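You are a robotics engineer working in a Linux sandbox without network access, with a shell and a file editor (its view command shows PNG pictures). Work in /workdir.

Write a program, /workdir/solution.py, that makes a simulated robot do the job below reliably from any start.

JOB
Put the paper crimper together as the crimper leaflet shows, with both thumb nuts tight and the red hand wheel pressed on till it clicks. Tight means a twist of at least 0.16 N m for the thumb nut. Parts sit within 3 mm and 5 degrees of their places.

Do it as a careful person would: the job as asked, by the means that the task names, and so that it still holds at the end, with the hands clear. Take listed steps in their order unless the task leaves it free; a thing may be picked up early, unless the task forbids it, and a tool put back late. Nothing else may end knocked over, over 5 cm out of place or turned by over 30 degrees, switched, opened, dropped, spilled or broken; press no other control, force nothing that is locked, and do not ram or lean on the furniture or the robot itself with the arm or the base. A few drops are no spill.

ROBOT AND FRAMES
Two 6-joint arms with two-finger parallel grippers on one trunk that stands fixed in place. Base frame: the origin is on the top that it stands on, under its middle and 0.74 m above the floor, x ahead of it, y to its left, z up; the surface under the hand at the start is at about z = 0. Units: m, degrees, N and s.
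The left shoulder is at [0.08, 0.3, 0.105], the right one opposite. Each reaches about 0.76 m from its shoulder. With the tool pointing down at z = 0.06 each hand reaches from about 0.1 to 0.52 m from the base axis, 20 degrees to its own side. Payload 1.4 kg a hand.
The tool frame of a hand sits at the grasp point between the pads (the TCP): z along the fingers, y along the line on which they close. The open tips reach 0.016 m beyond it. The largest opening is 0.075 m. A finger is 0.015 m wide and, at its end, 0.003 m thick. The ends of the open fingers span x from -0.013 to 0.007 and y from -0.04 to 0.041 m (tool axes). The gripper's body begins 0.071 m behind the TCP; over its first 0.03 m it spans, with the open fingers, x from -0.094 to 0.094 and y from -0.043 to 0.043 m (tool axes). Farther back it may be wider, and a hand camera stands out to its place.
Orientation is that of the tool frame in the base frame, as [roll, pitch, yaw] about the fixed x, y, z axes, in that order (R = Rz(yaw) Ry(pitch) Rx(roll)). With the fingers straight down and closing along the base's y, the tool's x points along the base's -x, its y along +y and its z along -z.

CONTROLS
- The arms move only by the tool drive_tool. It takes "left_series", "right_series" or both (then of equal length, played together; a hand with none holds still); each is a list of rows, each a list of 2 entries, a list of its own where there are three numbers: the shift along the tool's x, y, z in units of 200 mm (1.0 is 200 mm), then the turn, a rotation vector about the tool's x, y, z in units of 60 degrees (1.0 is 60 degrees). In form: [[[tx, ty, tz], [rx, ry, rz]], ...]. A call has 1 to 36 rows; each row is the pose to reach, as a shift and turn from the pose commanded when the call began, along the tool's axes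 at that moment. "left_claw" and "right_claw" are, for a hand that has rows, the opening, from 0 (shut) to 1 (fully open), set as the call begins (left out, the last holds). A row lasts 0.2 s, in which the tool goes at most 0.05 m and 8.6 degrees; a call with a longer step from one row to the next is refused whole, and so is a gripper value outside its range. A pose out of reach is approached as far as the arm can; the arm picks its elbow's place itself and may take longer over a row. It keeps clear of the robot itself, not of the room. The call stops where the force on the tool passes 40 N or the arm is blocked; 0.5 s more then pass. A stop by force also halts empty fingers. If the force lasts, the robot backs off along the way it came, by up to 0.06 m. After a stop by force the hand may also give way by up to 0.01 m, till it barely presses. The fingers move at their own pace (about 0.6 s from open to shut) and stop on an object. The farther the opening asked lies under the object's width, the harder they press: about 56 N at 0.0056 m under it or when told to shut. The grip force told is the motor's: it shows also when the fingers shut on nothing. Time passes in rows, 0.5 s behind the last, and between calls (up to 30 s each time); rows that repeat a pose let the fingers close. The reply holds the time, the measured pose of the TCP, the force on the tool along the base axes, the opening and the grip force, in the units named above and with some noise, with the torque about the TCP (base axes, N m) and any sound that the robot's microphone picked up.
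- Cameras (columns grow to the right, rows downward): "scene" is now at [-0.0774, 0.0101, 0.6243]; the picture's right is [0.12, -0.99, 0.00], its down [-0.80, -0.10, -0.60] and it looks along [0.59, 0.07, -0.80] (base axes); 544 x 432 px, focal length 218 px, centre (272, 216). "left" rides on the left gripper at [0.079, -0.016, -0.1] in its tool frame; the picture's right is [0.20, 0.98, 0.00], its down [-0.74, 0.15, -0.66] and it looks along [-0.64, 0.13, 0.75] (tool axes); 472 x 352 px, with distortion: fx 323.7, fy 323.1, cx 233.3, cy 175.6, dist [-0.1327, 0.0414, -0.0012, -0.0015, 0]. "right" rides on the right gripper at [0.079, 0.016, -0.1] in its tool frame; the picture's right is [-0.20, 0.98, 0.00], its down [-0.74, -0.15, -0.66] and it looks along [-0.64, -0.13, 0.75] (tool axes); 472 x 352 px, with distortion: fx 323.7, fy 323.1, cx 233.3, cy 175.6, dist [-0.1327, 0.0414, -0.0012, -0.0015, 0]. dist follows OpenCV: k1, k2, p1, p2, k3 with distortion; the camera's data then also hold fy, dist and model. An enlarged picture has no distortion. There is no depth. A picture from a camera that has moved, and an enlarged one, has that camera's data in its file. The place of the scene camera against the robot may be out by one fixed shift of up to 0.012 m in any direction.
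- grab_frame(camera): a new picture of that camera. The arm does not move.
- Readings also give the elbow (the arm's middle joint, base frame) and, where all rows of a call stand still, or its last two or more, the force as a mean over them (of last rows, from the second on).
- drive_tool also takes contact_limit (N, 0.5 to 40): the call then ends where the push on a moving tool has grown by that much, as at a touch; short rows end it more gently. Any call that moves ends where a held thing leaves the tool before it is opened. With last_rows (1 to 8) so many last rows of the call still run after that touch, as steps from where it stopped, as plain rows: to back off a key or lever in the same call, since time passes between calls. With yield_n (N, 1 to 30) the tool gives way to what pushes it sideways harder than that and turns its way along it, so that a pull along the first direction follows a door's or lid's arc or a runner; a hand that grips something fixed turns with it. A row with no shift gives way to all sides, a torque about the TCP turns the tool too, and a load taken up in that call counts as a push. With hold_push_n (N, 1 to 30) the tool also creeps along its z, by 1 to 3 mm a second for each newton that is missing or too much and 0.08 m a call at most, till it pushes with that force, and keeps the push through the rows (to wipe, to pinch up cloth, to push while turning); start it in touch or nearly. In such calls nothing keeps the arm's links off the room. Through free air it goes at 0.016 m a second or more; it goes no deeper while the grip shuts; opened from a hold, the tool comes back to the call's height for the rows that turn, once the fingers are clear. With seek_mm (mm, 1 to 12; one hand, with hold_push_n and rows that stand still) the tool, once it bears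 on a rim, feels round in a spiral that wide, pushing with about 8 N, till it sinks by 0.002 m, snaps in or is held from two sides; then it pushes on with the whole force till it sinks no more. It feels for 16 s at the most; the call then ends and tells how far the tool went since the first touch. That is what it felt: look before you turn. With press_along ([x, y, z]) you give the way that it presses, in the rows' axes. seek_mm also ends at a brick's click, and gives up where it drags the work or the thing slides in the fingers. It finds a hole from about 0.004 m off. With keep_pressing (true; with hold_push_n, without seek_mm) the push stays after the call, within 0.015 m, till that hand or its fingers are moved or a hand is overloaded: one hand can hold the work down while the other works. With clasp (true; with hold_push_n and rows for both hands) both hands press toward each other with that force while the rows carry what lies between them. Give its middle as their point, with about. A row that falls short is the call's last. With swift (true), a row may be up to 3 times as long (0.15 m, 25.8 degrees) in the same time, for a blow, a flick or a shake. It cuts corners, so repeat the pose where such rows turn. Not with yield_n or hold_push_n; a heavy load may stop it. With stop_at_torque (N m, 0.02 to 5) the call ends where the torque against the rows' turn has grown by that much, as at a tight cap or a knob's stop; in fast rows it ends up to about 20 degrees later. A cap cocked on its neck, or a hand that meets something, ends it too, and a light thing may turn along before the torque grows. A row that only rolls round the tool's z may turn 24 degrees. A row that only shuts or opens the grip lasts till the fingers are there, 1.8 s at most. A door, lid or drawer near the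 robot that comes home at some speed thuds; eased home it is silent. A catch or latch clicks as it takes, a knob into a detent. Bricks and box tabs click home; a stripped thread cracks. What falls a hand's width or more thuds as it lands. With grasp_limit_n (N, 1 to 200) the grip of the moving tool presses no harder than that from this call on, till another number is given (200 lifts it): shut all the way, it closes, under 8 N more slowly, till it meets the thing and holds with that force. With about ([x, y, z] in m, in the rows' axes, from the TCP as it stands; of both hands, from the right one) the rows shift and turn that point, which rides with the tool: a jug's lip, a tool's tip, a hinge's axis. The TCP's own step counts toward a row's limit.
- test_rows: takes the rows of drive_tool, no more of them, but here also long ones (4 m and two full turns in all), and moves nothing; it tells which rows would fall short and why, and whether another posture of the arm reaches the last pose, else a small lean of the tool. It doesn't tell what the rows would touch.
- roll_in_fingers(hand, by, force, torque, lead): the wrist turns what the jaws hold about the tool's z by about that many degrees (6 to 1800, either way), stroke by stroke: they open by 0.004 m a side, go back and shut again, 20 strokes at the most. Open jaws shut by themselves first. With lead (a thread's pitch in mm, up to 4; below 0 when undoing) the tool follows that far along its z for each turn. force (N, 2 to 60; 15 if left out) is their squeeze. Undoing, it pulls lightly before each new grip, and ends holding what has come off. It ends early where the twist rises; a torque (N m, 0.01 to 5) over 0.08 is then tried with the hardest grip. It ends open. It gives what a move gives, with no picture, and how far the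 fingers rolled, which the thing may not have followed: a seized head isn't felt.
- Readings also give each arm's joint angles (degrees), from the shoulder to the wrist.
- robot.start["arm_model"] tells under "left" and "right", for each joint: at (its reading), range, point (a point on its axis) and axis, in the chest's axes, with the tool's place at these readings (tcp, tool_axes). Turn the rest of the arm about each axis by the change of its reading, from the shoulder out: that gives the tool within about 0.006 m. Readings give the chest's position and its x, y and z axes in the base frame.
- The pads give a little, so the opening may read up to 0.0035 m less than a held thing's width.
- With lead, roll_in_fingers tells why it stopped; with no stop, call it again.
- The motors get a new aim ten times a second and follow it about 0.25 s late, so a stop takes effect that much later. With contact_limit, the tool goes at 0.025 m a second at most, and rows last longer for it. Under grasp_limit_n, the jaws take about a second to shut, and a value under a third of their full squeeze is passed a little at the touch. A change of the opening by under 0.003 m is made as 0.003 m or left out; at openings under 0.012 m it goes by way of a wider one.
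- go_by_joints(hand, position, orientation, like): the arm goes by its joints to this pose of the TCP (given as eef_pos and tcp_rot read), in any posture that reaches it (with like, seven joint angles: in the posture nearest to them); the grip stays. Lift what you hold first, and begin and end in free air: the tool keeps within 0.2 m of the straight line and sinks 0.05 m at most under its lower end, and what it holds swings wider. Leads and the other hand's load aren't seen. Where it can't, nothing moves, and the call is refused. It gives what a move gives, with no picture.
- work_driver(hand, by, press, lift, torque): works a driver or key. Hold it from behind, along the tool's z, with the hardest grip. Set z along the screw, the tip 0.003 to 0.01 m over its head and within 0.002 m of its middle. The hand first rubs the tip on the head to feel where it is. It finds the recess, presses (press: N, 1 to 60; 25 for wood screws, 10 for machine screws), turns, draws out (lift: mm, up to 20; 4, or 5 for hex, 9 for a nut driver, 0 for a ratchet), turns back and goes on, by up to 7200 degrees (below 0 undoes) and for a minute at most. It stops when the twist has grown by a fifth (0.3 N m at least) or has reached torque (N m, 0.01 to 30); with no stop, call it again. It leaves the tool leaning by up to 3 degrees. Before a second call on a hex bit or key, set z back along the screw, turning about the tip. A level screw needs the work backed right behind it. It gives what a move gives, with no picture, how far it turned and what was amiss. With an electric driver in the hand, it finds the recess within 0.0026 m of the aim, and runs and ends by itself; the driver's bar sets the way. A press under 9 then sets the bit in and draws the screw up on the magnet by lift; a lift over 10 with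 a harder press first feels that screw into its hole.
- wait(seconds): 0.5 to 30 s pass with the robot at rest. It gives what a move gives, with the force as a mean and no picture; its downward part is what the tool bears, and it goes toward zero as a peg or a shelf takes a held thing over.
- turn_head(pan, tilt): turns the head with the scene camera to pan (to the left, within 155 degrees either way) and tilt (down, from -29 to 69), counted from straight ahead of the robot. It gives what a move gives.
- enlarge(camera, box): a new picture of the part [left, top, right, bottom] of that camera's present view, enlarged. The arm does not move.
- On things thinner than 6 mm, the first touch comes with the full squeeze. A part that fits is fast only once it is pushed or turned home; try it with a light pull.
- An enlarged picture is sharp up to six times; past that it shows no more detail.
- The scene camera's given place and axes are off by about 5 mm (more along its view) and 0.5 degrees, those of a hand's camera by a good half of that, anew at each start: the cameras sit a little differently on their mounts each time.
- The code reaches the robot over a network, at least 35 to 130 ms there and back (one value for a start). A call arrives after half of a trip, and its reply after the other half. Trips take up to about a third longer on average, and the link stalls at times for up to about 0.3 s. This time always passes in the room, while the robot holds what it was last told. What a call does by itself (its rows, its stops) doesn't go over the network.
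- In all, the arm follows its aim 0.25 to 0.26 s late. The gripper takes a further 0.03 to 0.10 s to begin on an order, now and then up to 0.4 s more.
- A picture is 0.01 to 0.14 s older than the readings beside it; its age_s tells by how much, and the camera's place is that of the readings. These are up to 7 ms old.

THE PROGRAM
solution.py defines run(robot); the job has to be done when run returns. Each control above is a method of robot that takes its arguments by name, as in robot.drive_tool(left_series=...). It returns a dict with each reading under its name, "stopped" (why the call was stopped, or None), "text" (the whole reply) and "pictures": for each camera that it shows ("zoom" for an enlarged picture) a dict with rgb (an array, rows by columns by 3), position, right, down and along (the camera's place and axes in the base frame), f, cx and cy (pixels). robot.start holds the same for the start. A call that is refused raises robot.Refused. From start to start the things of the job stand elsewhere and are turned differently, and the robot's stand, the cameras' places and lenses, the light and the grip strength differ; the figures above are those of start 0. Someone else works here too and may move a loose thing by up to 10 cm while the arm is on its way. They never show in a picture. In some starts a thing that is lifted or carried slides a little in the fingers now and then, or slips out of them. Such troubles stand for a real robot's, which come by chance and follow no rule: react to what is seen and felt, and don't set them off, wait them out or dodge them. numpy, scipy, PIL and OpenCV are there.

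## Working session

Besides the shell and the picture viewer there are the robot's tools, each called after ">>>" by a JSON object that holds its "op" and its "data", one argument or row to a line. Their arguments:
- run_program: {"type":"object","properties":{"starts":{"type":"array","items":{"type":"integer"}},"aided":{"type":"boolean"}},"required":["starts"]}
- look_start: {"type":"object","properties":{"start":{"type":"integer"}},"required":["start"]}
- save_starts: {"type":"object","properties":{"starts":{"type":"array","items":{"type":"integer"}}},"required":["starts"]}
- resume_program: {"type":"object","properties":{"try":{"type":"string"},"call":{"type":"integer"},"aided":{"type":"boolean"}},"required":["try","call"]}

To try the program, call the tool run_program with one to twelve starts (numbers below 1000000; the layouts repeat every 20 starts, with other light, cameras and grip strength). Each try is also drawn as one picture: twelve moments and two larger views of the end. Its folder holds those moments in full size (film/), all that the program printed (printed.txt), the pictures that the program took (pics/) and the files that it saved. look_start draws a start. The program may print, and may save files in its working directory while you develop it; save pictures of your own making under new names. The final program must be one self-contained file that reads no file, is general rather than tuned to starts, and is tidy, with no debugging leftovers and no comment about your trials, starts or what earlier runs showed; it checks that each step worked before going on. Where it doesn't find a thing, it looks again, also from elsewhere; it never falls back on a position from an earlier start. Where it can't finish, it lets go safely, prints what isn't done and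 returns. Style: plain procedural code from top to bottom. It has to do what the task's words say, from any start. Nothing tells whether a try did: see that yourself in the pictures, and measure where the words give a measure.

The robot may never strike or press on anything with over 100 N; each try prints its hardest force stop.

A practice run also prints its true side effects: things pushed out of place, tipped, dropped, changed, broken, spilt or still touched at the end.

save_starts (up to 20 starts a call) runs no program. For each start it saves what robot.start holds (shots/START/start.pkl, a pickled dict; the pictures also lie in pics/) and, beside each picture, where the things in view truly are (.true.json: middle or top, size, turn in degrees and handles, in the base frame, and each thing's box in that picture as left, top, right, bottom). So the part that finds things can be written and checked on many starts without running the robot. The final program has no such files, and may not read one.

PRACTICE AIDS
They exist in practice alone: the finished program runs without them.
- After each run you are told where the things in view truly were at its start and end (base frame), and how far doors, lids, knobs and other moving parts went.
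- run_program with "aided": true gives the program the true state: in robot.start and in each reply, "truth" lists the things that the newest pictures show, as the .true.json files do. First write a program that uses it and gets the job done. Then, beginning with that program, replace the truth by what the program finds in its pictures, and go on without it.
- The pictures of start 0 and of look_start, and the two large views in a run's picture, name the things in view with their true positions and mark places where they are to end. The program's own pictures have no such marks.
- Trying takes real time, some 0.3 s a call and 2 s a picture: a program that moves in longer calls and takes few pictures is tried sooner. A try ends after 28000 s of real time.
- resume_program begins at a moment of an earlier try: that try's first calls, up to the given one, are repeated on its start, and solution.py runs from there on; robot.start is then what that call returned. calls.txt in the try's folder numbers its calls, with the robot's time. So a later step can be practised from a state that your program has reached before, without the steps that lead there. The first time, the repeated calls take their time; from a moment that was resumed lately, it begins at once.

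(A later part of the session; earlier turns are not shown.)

View /workdir/view/a.png

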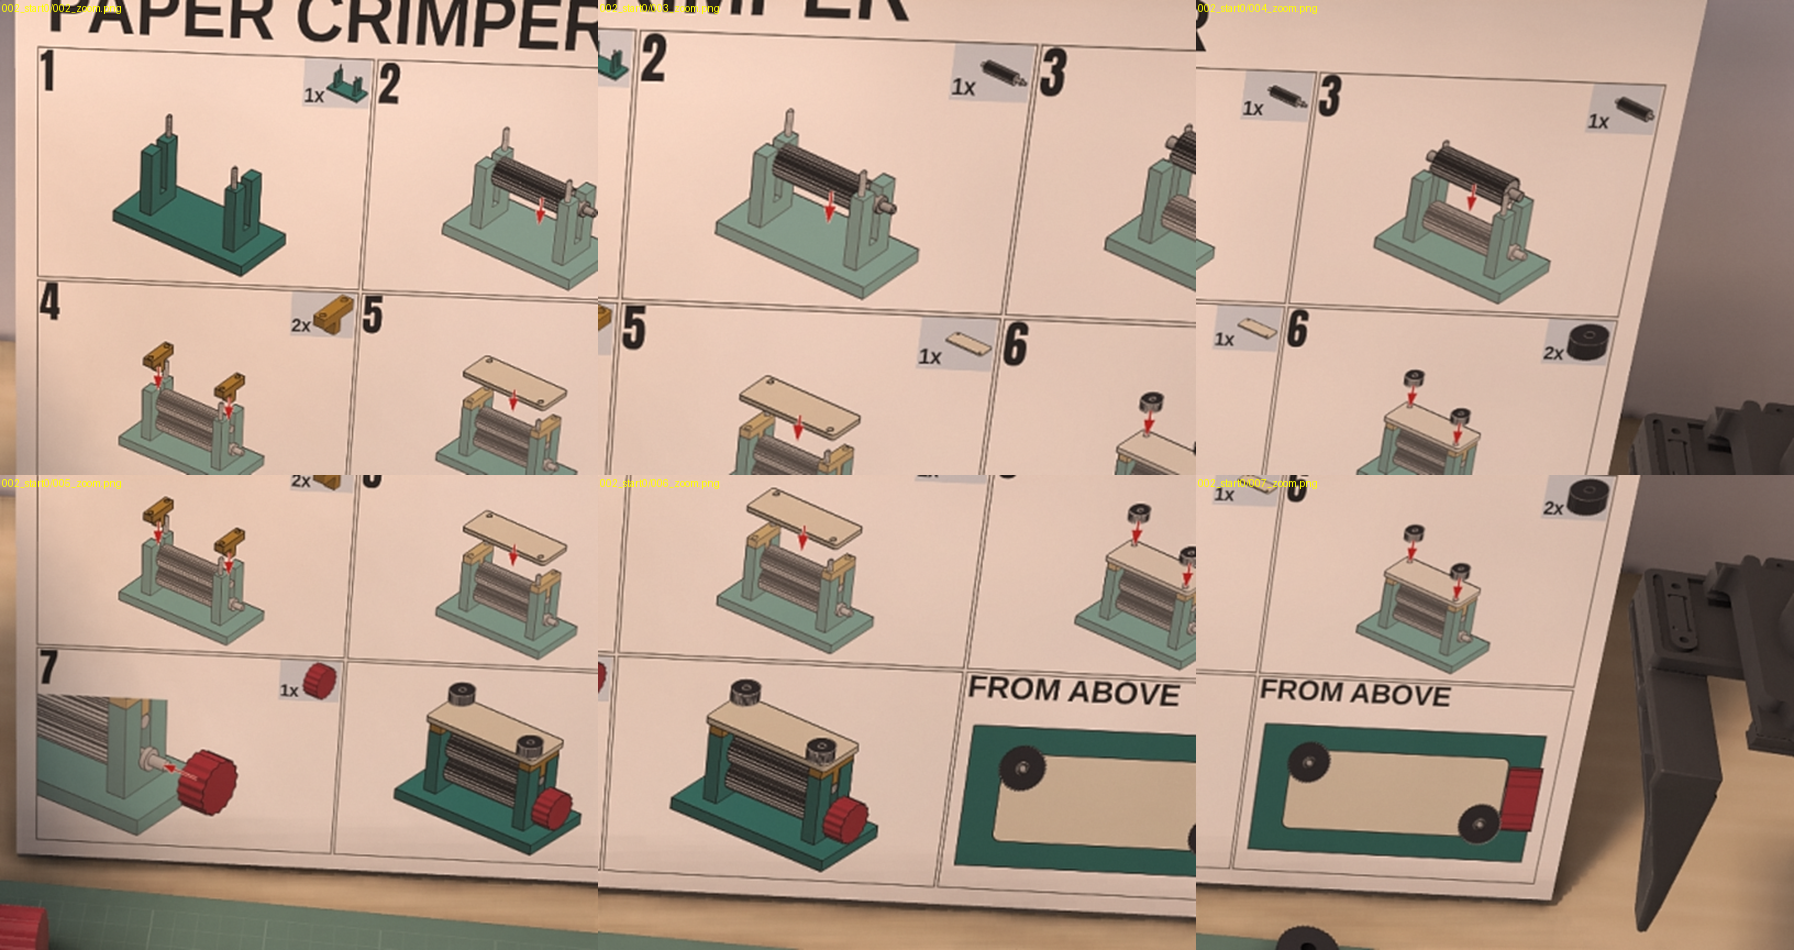

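View /workdir/view/b.png

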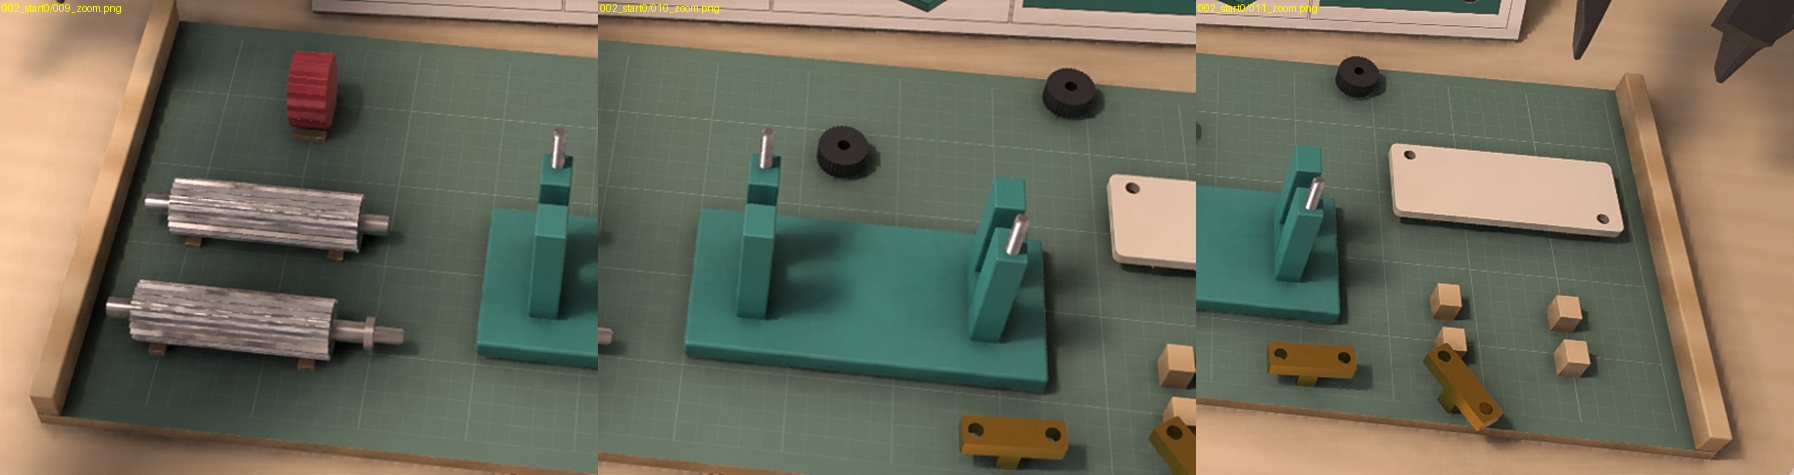

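```bash
cd /workdir; cat > tools/lay.py <<'E'
import json,pickle
for s in range(20):
    t=json.load(open(f'shots/{s}/pics/000_scene.true.json'))['things']
    st=pickle.load(open(f'shots/{s}/start.pkl','rb'))
    print('---',s,st['left_eef_pos'],st['right_eef_pos'],st['head pan, tilt'],st['chest position'], st['pictures']['scene']['position'],st['pictures']['scene']['f'],st['pictures']['left']['f'])
    print('; '.join(f"{x['name'].replace('crimper ','')[:9]} {x['centre']} {x['yaw']:.0f}" for x in t if any(k in x['name'] for k in ['roller','block','plate','nut','wheel','crimper'])))
E
python3 tools/lay.py; python3 - <<'E'
import json,collections
S=collections.defaultdict(set)
for s in range(20):
    for x in json.load(open(f'/workdir/shots/{s}/pics/000_scene.true.json'))['things']:
        S[x['name']].add(tuple(x['size']))
for k,v in S.items(): print(k,v)
E
ls shots/0/pics
```

```text
--- 0 [0.3983, 0.2928, 0.1092] [0.3985, -0.2945, 0.1215] [7.0, 53.3] [-0.0001, 0.0001, 0.105] [-0.0774  0.0101  0.6243] 218.1 323.7
driving r [0.265, 0.14, 0.024] 10; idler rol [0.327, 0.146, 0.024] -5; pressure  [0.225, -0.196, 0.023] -56; pressure  [0.231, -0.116, 0.023] 3; bridge pl [0.363, -0.236, 0.023] -90; thumb nut [0.446, -0.154, 0.017] -83; thumb nut [0.392, -0.035, 0.017] -144; hand whee [0.404, 0.136, 0.03] -180; project b [0.337, -0.05, 0.014] -90; stand [0.305, -0.05, 0.064] -90; leaflet [0.589, -0.053, 0.133] -87
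--- 1 [0.3978, 0.2934, 0.1125] [0.3973, -0.293, 0.1215] [7.2, 47.0] [0.0002, -0.0001, 0.1049] [-0.0705  0.0113  0.6338] 205.5 323.7
driving r [0.265, 0.19, 0.024] 11; idler rol [0.327, 0.196, 0.024] -5; pressure  [0.309, -0.119, 0.022] 137; pressure  [0.223, -0.131, 0.023] -177; bridge pl [0.363, -0.186, 0.023] -90; thumb nut [0.429, -0.119, 0.017] 165; thumb nut [0.393, -0.008, 0.017] 139; hand whee [0.404, 0.186, 0.03] -180; leaflet [0.579, -0.055, 0.133] -89; stand [0.305, 0.0, 0.064] -90; project b [0.337, 0.0, 0.014] -90
--- 2 [0.3977, 0.2927, 0.1125] [0.3984, -0.2932, 0.1214] [-18.8, 59.7] [-0.0002, -0.0, 0.1051] [-0.0892 -0.0242  0.6154] 211.2 323.7
driving r [0.265, 0.14, 0.024] 12; idler rol [0.327, 0.146, 0.024] -3; pressure  [0.308, -0.212, 0.023] -19; pressure  [0.221, -0.277, 0.023] -74; bridge pl [0.363, -0.236, 0.023] -90; thumb nut [0.386, -0.023, 0.017] 142; thumb nut [0.449, -0.084, 0.017] 99; hand whee [0.404, 0.136, 0.03] -180; project b [0.337, -0.05, 0.014] -90; stand [0.305, -0.05, 0.064] -90; leaflet [0.587, -0.039, 0.133] -91
--- 3 [0.3978, 0.2935, 0.1182] [0.3987, -0.2938, 0.1253] [-10.5, 50.2] [-0.0001, 0.0001, 0.1051] [-0.0746 -0.0158  0.629 ] 241.3 323.7
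driving r [0.265, 0.19, 0.024] 10; idler rol [0.327, 0.196, 0.024] -4; pressure  [0.22, -0.039, 0.023] 109; pressure  [0.222, -0.201, 0.023] -34; bridge pl [0.363, -0.186, 0.023] -90; thumb nut [0.407, -0.089, 0.017] -173; thumb nut [0.429, -0.229, 0.017] 120; hand whee [0.404, 0.186, 0.03] -180; leaflet [0.58, 0.052, 0.133] -89; project b [0.337, 0.0, 0.014] -90; stand [0.305, 0.0, 0.064] -90
--- 4 [0.3978, 0.2934, 0.115] [0.3981, -0.293, 0.1224] [1.7, 56.2] [0.0001, -0.0, 0.105] [-0.0805  0.0024  0.6202] 237.4 323.7
driving r [0.265, 0.19, 0.024] 11; idler rol [0.327, 0.196, 0.024] -5; pressure  [0.202, -0.122, 0.013] 131; pressure  [0.246, -0.201, 0.024] -144; bridge pl [0.363, -0.186, 0.023] -90; thumb nut [0.446, 0.046, 0.017] -80; thumb nut [0.434, -0.156, 0.017] -99; hand whee [0.404, 0.186, 0.03] -180; leaflet [0.584, 0.051, 0.133] -92; stand [0.305, 0.0, 0.064] -90; project b [0.337, 0.0, 0.014] -90
--- 5 [0.3978, 0.2925, 0.1115] [0.3995, -0.2927, 0.1212] [3.0, 55.8] [0.0001, -0.0001, 0.105] [-0.0802  0.0041  0.6207] 235.8 323.7
driving r [0.265, 0.09, 0.024] 9; idler rol [0.327, 0.096, 0.024] -6; pressure  [0.228, -0.243, 0.023] -66; pressure  [0.223, -0.054, 0.023] 135; bridge pl [0.363, -0.286, 0.023] -90; thumb nut [0.453, -0.115, 0.017] -97; thumb nut [0.421, -0.32, 0.017] 134; hand whee [0.404, 0.086, 0.03] -180; leaflet [0.588, -0.18, 0.133] -88; project b [0.337, -0.1, 0.014] -90; stand [0.305, -0.1, 0.064] -90
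--- 6 [0.3983, 0.2936, 0.1136] [0.3973, -0.2936, 0.1247] [3.2, 58.4] [0.0, -0.0, 0.105] [-0.0835  0.0043  0.6172] 267.6 323.7
driving r [0.265, 0.19, 0.024] 9; idler rol [0.327, 0.196, 0.024] -7; pressure  [0.219, -0.056, 0.023] 91; pressure  [0.184, -0.109, 0.007] -163; bridge pl [0.363, -0.186, 0.023] -90; thumb nut [0.385, -0.075, 0.017] 121; thumb nut [0.388, 0.049, 0.017] -95; hand whee [0.404, 0.186, 0.03] -180; stand [0.305, 0.0, 0.064] -90; project b [0.337, 0.0, 0.014] -90; leaflet [0.586, -0.014, 0.133] -87
--- 7 [0.3985, 0.2933, 0.1133] [0.3981, -0.2936, 0.1217] [-8.5, 59.1] [-0.0, -0.0, 0.1051] [-0.0851 -0.0111  0.6162] 236.8 323.7
driving r [0.265, 0.19, 0.024] 12; idler rol [0.327, 0.196, 0.024] -4; pressure  [0.22, -0.171, 0.023] -99; pressure  [0.307, -0.152, 0.023] 146; bridge pl [0.363, -0.186, 0.023] -90; thumb nut [0.417, -0.193, 0.017] -167; thumb nut [0.434, 0.027, 0.017] -147; hand whee [0.404, 0.186, 0.03] -180; leaflet [0.59, 0.065, 0.133] -90; stand [0.305, 0.0, 0.064] -90; project b [0.337, 0.0, 0.014] -90
--- 8 [0.3982, 0.2934, 0.1134] [0.3984, -0.2948, 0.1213] [2.9, 54.2] [-0.0001, 0.0, 0.105] [-0.0781  0.0041  0.6229] 225.1 323.7
driving r [0.265, 0.19, 0.024] 10; idler rol [0.327, 0.196, 0.024] -5; pressure  [0.227, -0.156, 0.023] -17; pressure  [0.224, -0.071, 0.023] 29; bridge pl [0.363, -0.186, 0.023] -90; thumb nut [0.446, -0.114, 0.017] 22; thumb nut [0.438, -0.008, 0.017] 16; hand whee [0.404, 0.186, 0.03] -180; stand [0.305, 0.0, 0.064] -90; project b [0.337, 0.0, 0.014] -90; leaflet [0.589, 0.005, 0.133] -89
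--- 9 [0.398, 0.2939, 0.1128] [0.3985, -0.2931, 0.1215] [-10.3, 56.2] [0.0002, 0.0001, 0.105] [-0.0819 -0.0142  0.6201] 246.2 323.7
driving r [0.265, 0.19, 0.024] 10; idler rol [0.327, 0.196, 0.024] -8; pressure  [0.202, 0.003, 0.013] 4; pressure  [0.203, -0.225, 0.013] -76; bridge pl [0.363, -0.186, 0.023] -90; thumb nut [0.403, -0.034, 0.017] -38; thumb nut [0.451, -0.218, 0.017] -9; hand whee [0.404, 0.186, 0.03] -180; stand [0.305, 0.0, 0.064] -90; project b [0.337, 0.0, 0.014] -90; leaflet [0.59, 0.023, 0.133] -90
--- 10 [0.3966, 0.2929, 0.1087] [0.3976, -0.2934, 0.1208] [-12.2, 44.9] [0.0, 0.0001, 0.1049] [-0.0697 -0.0195  0.6372] 203.5 323.7
driving r [0.265, 0.09, 0.024] 11; idler rol [0.327, 0.096, 0.024] -6; pressure  [0.191, -0.22, 0.012] 65; pressure  [0.284, -0.283, 0.022] 152; bridge pl [0.363, -0.286, 0.023] -90; thumb nut [0.379, -0.103, 0.017] 48; thumb nut [0.416, -0.166, 0.017] -134; hand whee [0.404, 0.086, 0.03] -180; leaflet [0.583, -0.176, 0.133] -89; project b [0.337, -0.1, 0.014] -90; stand [0.305, -0.1, 0.064] -90
--- 11 [0.3987, 0.2933, 0.1129] [0.3987, -0.293, 0.1224] [12.0, 53.0] [-0.0, 0.0, 0.1051] [-0.0783  0.0174  0.6248] 280.6 323.7
driving r [0.265, 0.24, 0.024] 9; idler rol [0.327, 0.246, 0.024] -6; pressure  [0.221, -0.074, 0.023] -89; pressure  [0.223, 0.071, 0.023] -178; bridge pl [0.363, -0.136, 0.023] -90; thumb nut [0.401, 0.097, 0.017] 150; thumb nut [0.448, 0.014, 0.017] 41; hand whee [0.404, 0.236, 0.03] -180; stand [0.305, 0.05, 0.064] -90; project b [0.337, 0.05, 0.014] -90; leaflet [0.577, 0.05, 0.133] -90
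--- 12 [0.398, 0.2936, 0.1124] [0.3985, -0.2941, 0.1212] [-0.7, 57.9] [0.0, 0.0001, 0.105] [-0.0828 -0.0009  0.6179] 216.0 323.7
driving r [0.265, 0.19, 0.024] 10; idler rol [0.327, 0.196, 0.024] -8; pressure  [0.192, -0.113, 0.007] -172; pressure  [0.18, 0.037, 0.007] -176; bridge pl [0.363, -0.186, 0.023] -90; thumb nut [0.445, -0.035, 0.017] -111; hand whee [0.404, 0.186, 0.03] -180; stand [0.305, 0.0, 0.064] -90; project b [0.337, 0.0, 0.014] -90; leaflet [0.58, 0.012, 0.133] -90
--- 13 [0.3987, 0.2933, 0.1121] [0.398, -0.2935, 0.121] [2.1, 59.4] [-0.0, -0.0001, 0.105] [-0.0848  0.0028  0.6159] 248.5 323.7
driving r [0.215, 0.19, 0.024] 9; idler rol [0.277, 0.196, 0.024] -7; pressure  [0.174, 0.108, 0.023] -19; pressure  [0.25, -0.12, 0.022] -29; bridge pl [0.313, -0.186, 0.023] -90; thumb nut [0.371, -0.206, 0.017] -14; thumb nut [0.391, -0.164, 0.017] 177; hand whee [0.354, 0.186, 0.03] -180; leaflet [0.533, -0.01, 0.133] -88; project b [0.287, 0.0, 0.014] -90; stand [0.255, 0.0, 0.064] -90
--- 14 [0.3981, 0.2939, 0.1038] [0.3976, -0.2943, 0.1233] [6.0, 51.7] [-0.0, -0.0002, 0.105] [-0.0754  0.009   0.6266] 247.9 323.7
driving r [0.265, 0.19, 0.024] 11; idler rol [0.327, 0.196, 0.024] -6; pressure  [0.189, 0.005, 0.007] 164; pressure  [0.278, -0.179, 0.023] -109; bridge pl [0.363, -0.186, 0.023] -90; thumb nut [0.39, 0.023, 0.017] -112; thumb nut [0.416, -0.214, 0.017] 94; hand whee [0.404, 0.186, 0.03] -180; stand [0.305, 0.0, 0.064] -90; project b [0.337, 0.0, 0.014] -90; leaflet [0.577, 0.0, 0.133] -90
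--- 15 [0.3978, 0.2937, 0.1132] [0.3979, -0.2933, 0.1215] [14.8, 50.6] [-0.0, -0.0002, 0.105] [-0.0766  0.0221  0.6283] 215.6 323.7
driving r [0.265, 0.19, 0.024] 11; idler rol [0.327, 0.196, 0.024] -5; pressure  [0.269, -0.218, 0.026] 24; pressure  [0.182, -0.12, 0.007] -150; bridge pl [0.363, -0.186, 0.023] -90; thumb nut [0.398, -0.083, 0.017] -2; thumb nut [0.455, -0.023, 0.017] 1; hand whee [0.404, 0.186, 0.03] -180; stand [0.305, 0.0, 0.064] -90; project b [0.337, 0.0, 0.014] -90; leaflet [0.577, 0.0, 0.133] -90
--- 16 [0.3974, 0.293, 0.1129] [0.3977, -0.2937, 0.1213] [4.4, 58.1] [-0.0, 0.0, 0.105] [-0.0832  0.006   0.6176] 250.9 323.7
driving r [0.265, 0.19, 0.024] 11; idler rol [0.327, 0.196, 0.024] -5; pressure  [0.224, -0.02, 0.023] -38; pressure  [0.31, -0.221, 0.022] 46; bridge pl [0.363, -0.186, 0.023] -90; thumb nut [0.453, -0.162, 0.017] 83; thumb nut [0.439, -0.041, 0.017] 131; hand whee [0.404, 0.186, 0.03] -180; stand [0.305, 0.0, 0.064] -90; project b [0.337, 0.0, 0.014] -90; leaflet [0.59, -0.031, 0.133] -86
--- 17 [0.3966, 0.2933, 0.113] [0.399, -0.2932, 0.121] [10.2, 64.8] [0.0001, 0.0001, 0.105] [-0.0935  0.0119  0.6091] 207.1 323.7
driving r [0.265, 0.19, 0.024] 10; idler rol [0.327, 0.196, 0.024] -6; pressure  [0.176, -0.215, 0.007] -179; pressure  [0.239, -0.116, 0.023] -122; bridge pl [0.363, -0.186, 0.023] -90; thumb nut [0.447, -0.142, 0.017] 107; thumb nut [0.442, -0.073, 0.017] 20; hand whee [0.404, 0.186, 0.03] -180; leaflet [0.586, -0.052, 0.133] -87; stand [0.305, 0.0, 0.064] -90; project b [0.337, 0.0, 0.014] -90
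--- 18 [0.397, 0.2931, 0.1131] [0.399, -0.2944, 0.1216] [7.7, 52.1] [-0.0, -0.0, 0.105] [-0.0762  0.0114  0.6261] 214.0 323.7
driving r [0.265, 0.24, 0.024] 12; idler rol [0.327, 0.246, 0.024] -4; pressure  [0.269, -0.096, 0.024] -90; pressure  [0.269, -0.162, 0.024] -90; bridge pl [0.363, -0.136, 0.023] -90; thumb nut [0.442, -0.015, 0.017] 46; thumb nut [0.382, -0.013, 0.017] -51; hand whee [0.404, 0.236, 0.03] -180; stand [0.305, 0.05, 0.064] -90; project b [0.337, 0.05, 0.014] -90; leaflet [0.577, 0.05, 0.133] -90
--- 19 [0.3948, 0.2941, 0.1166] [0.3993, -0.2943, 0.1217] [-3.0, 57.0] [-0.0001, -0.0001, 0.105] [-0.0817 -0.004   0.6191] 256.2 323.7
driving r [0.265, 0.19, 0.024] 9; idler rol [0.327, 0.196, 0.024] -7; pressure  [0.215, -0.021, 0.023] -28; pressure  [0.186, -0.13, 0.007] -6; bridge pl [0.363, -0.186, 0.023] -90; thumb nut [0.425, 0.022, 0.017] -70; thumb nut [0.433, -0.162, 0.017] -163; hand whee [0.404, 0.186, 0.03] -180; stand [0.305, 0.0, 0.064] -90; project b [0.337, 0.0, 0.014] -90; leaflet [0.582, -0.024, 0.133] -90
driving roller {(0.027, 0.027, 0.142)}
idler roller {(0.027, 0.027, 0.122)}
pressure block {(0.014, 0.046, 0.025)}
bridge plate {(0.132, 0.05, 0.006)}
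thumb nut {(0.026, 0.026, 0.014)}
hand wheel {(0.039, 0.039, 0.02)}
crimper project board {(0.57, 0.25, 0.028)}
crimper stand {(0.17, 0.08, 0.108)}
crimper leaflet {(0.42, 0.193, 0.265)}
purple scrapbook album {(0.16, 0.21, 0.032)}
grey scrapbook album {(0.16, 0.21, 0.032)}
red twine spool {(0.06, 0.06, 0.08)}
green twine spool {(0.06, 0.06, 0.08)}
000_left.json
000_left.png
000_left.true.json
000_right.json
000_right.png
000_right.true.json
000_scene.json
000_scene.png
000_scene.true.json
```

```bash
cd /workdir; python3 - <<'E'
from PIL import Image
M=Image.new('RGB',(5*400,4*300))
for s in range(20):
    im=Image.open(f'shots/{s}/pics/000_scene.png').crop((120,70,440,310)).resize((400,300),Image.LANCZOS)
    M.paste(im,((s%5)*400,(s//5)*300))
M.save('view/a.png')
E
```

```text
(no output)
```

View /workdir/view/a.png

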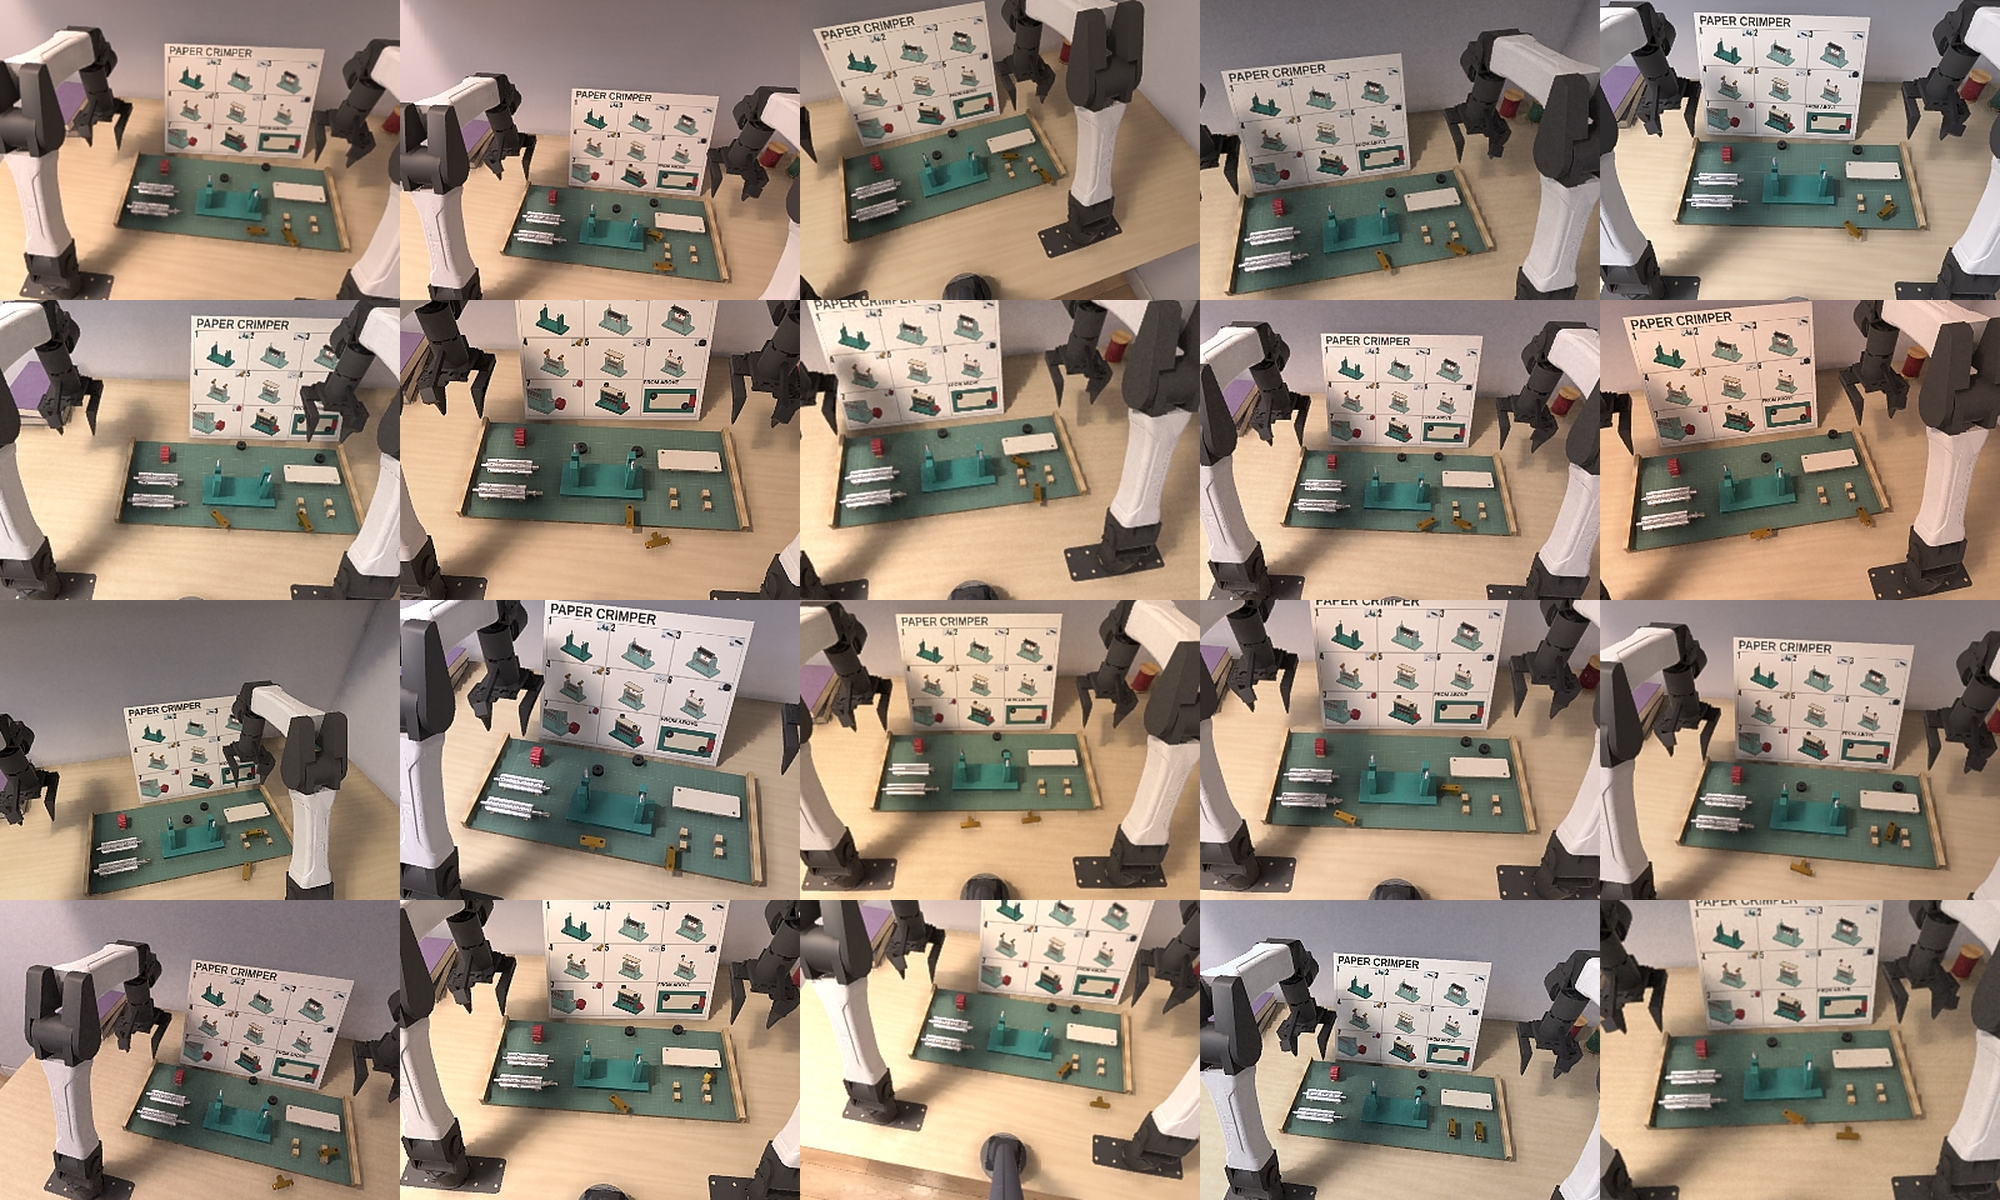

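```bash
cd /workdir; python3 - <<'E'
import json
for s in range(20):
    T=json.load(open(f'/workdir/shots/{s}/pics/000_scene.true.json'))['things']
    st=[x for x in T if x['name']=='crimper stand'][0]['centre']
    for x in T:
        if x['name']=='pressure block': print(s,[round(a-b,3) for a,b in zip(x['centre'][:2],st[:2])],{k:v for k,v in x.items() if k not in('name','size','box')})
    for x in T:
        if x['name']=='thumb nut' and x['tilt']: print(s,x)
E
cat > solution.py <<'E'
import numpy as np
def proj(p,P):
    d=np.array(P)-p['position']
    z=d@p['along']
    return p['cx']+p['f']*(d@p['right'])/z, p['cy']+p['f']*(d@p['down'])/z
def run(robot):
    p=robot.start['pictures']['scene']
    for t in robot.start['truth']:
        if t['name']=='pressure block':
            u,v=proj(p,t['centre'])
            r=robot.enlarge(camera='scene',box=[int(u-30),int(v-24),int(u+30),int(v+24)])
E
```

```text
0 [-0.08, -0.146] {'centre': [0.225, -0.196, 0.023], 'yaw': -56.0, 'tilt': 0, 'foot_top_z': [0.01, 0.035]}
0 [-0.074, -0.066] {'centre': [0.231, -0.116, 0.023], 'yaw': 3.0, 'tilt': 0, 'foot_top_z': [0.01, 0.035]}
1 [0.004, -0.119] {'centre': [0.309, -0.119, 0.022], 'yaw': 137.0, 'tilt': 38, 'foot_top_z': [-0.002, 0.046]}
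1 [-0.082, -0.131] {'centre': [0.223, -0.131, 0.023], 'yaw': -177.0, 'tilt': 0, 'foot_top_z': [0.01, 0.035]}
2 [0.003, -0.162] {'centre': [0.308, -0.212, 0.023], 'yaw': -19.0, 'tilt': 0, 'foot_top_z': [0.01, 0.035]}
2 [-0.084, -0.227] {'centre': [0.221, -0.277, 0.023], 'yaw': -74.0, 'tilt': 0, 'foot_top_z': [0.01, 0.035]}
3 [-0.085, -0.039] {'centre': [0.22, -0.039, 0.023], 'yaw': 109.0, 'tilt': 0, 'foot_top_z': [0.01, 0.035]}
3 [-0.083, -0.201] {'centre': [0.222, -0.201, 0.023], 'yaw': -34.0, 'tilt': 0, 'foot_top_z': [0.01, 0.035]}
4 [-0.103, -0.122] {'centre': [0.202, -0.122, 0.013], 'yaw': 131.0, 'tilt': 0, 'foot_top_z': [0.0, 0.025]}
4 [-0.059, -0.201] {'centre': [0.246, -0.201, 0.024], 'yaw': -144.0, 'tilt': 4, 'foot_top_z': [0.01, 0.038]}
5 [-0.077, -0.143] {'centre': [0.228, -0.243, 0.023], 'yaw': -66.0, 'tilt': 5, 'foot_top_z': [0.008, 0.037]}
5 [-0.082, 0.046] {'centre': [0.223, -0.054, 0.023], 'yaw': 135.0, 'tilt': 0, 'foot_top_z': [0.01, 0.035]}
6 [-0.086, -0.056] {'centre': [0.219, -0.056, 0.023], 'yaw': 91.0, 'tilt': 0, 'foot_top_z': [0.01, 0.035]}
6 [-0.121, -0.109] {'centre': [0.184, -0.109, 0.007], 'yaw': -163.0, 'tilt': 90, 'foot_top_z': [0.0, 0.014]}
7 [-0.085, -0.171] {'centre': [0.22, -0.171, 0.023], 'yaw': -99.0, 'tilt': 0, 'foot_top_z': [0.01, 0.035]}
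7 [0.002, -0.152] {'centre': [0.307, -0.152, 0.023], 'yaw': 146.0, 'tilt': 0, 'foot_top_z': [0.01, 0.035]}
8 [-0.078, -0.156] {'centre': [0.227, -0.156, 0.023], 'yaw': -17.0, 'tilt': 0, 'foot_top_z': [0.01, 0.035]}
8 [-0.081, -0.071] {'centre': [0.224, -0.071, 0.023], 'yaw': 29.0, 'tilt': 0, 'foot_top_z': [0.01, 0.035]}
9 [-0.103, 0.003] {'centre': [0.202, 0.003, 0.013], 'yaw': 4.0, 'tilt': 0, 'foot_top_z': [0.0, 0.025]}
9 [-0.102, -0.225] {'centre': [0.203, -0.225, 0.013], 'yaw': -76.0, 'tilt': 0, 'foot_top_z': [0.0, 0.025]}
10 [-0.114, -0.12] {'centre': [0.191, -0.22, 0.012], 'yaw': 65.0, 'tilt': 38, 'foot_top_z': [-0.012, 0.036]}
10 [-0.021, -0.183] {'centre': [0.284, -0.283, 0.022], 'yaw': 152.0, 'tilt': 38, 'foot_top_z': [-0.002, 0.046]}
11 [-0.084, -0.124] {'centre': [0.221, -0.074, 0.023], 'yaw': -89.0, 'tilt': 0, 'foot_top_z': [0.01, 0.035]}
11 [-0.082, 0.021] {'centre': [0.223, 0.071, 0.023], 'yaw': -178.0, 'tilt': 0, 'foot_top_z': [0.01, 0.035]}
12 [-0.113, -0.113] {'centre': [0.192, -0.113, 0.007], 'yaw': -172.0, 'tilt': 90, 'foot_top_z': [0.0, 0.014]}
12 [-0.125, 0.037] {'centre': [0.18, 0.037, 0.007], 'yaw': -176.0, 'tilt': 90, 'foot_top_z': [0.0, 0.014]}
13 [-0.081, 0.108] {'centre': [0.174, 0.108, 0.023], 'yaw': -19.0, 'tilt': 0, 'foot_top_z': [0.01, 0.035]}
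13 [-0.005, -0.12] {'centre': [0.25, -0.12, 0.022], 'yaw': -29.0, 'tilt': 38, 'foot_top_z': [-0.002, 0.046]}
14 [-0.116, 0.005] {'centre': [0.189, 0.005, 0.007], 'yaw': 164.0, 'tilt': 90, 'foot_top_z': [0.0, 0.014]}
14 [-0.027, -0.179] {'centre': [0.278, -0.179, 0.023], 'yaw': -109.0, 'tilt': 0, 'foot_top_z': [0.01, 0.035]}
15 [-0.036, -0.218] {'centre': [0.269, -0.218, 0.026], 'yaw': 24.0, 'tilt': 0, 'foot_top_z': [0.013, 0.038]}
15 [-0.123, -0.12] {'centre': [0.182, -0.12, 0.007], 'yaw': -150.0, 'tilt': 90, 'foot_top_z': [0.0, 0.014]}
16 [-0.081, -0.02] {'centre': [0.224, -0.02, 0.023], 'yaw': -38.0, 'tilt': 0, 'foot_top_z': [0.01, 0.035]}
16 [0.005, -0.221] {'centre': [0.31, -0.221, 0.022], 'yaw': 46.0, 'tilt': 38, 'foot_top_z': [-0.002, 0.046]}
17 [-0.129, -0.215] {'centre': [0.176, -0.215, 0.007], 'yaw': -179.0, 'tilt': 90, 'foot_top_z': [0.0, 0.014]}
17 [-0.066, -0.116] {'centre': [0.239, -0.116, 0.023], 'yaw': -122.0, 'tilt': 0, 'foot_top_z': [0.01, 0.035]}
18 [-0.036, -0.146] {'centre': [0.269, -0.096, 0.024], 'yaw': -90.0, 'tilt': 0, 'foot_top_z': [0.012, 0.037]}
18 [-0.036, -0.212] {'centre': [0.269, -0.162, 0.024], 'yaw': -90.0, 'tilt': 0, 'foot_top_z': [0.012, 0.037]}
19 [-0.09, -0.021] {'centre': [0.215, -0.021, 0.023], 'yaw': -28.0, 'tilt': 0, 'foot_top_z': [0.01, 0.035]}
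19 [-0.119, -0.13] {'centre': [0.186, -0.13, 0.007], 'yaw': -6.0, 'tilt': 90, 'foot_top_z': [0.0, 0.014]}
```

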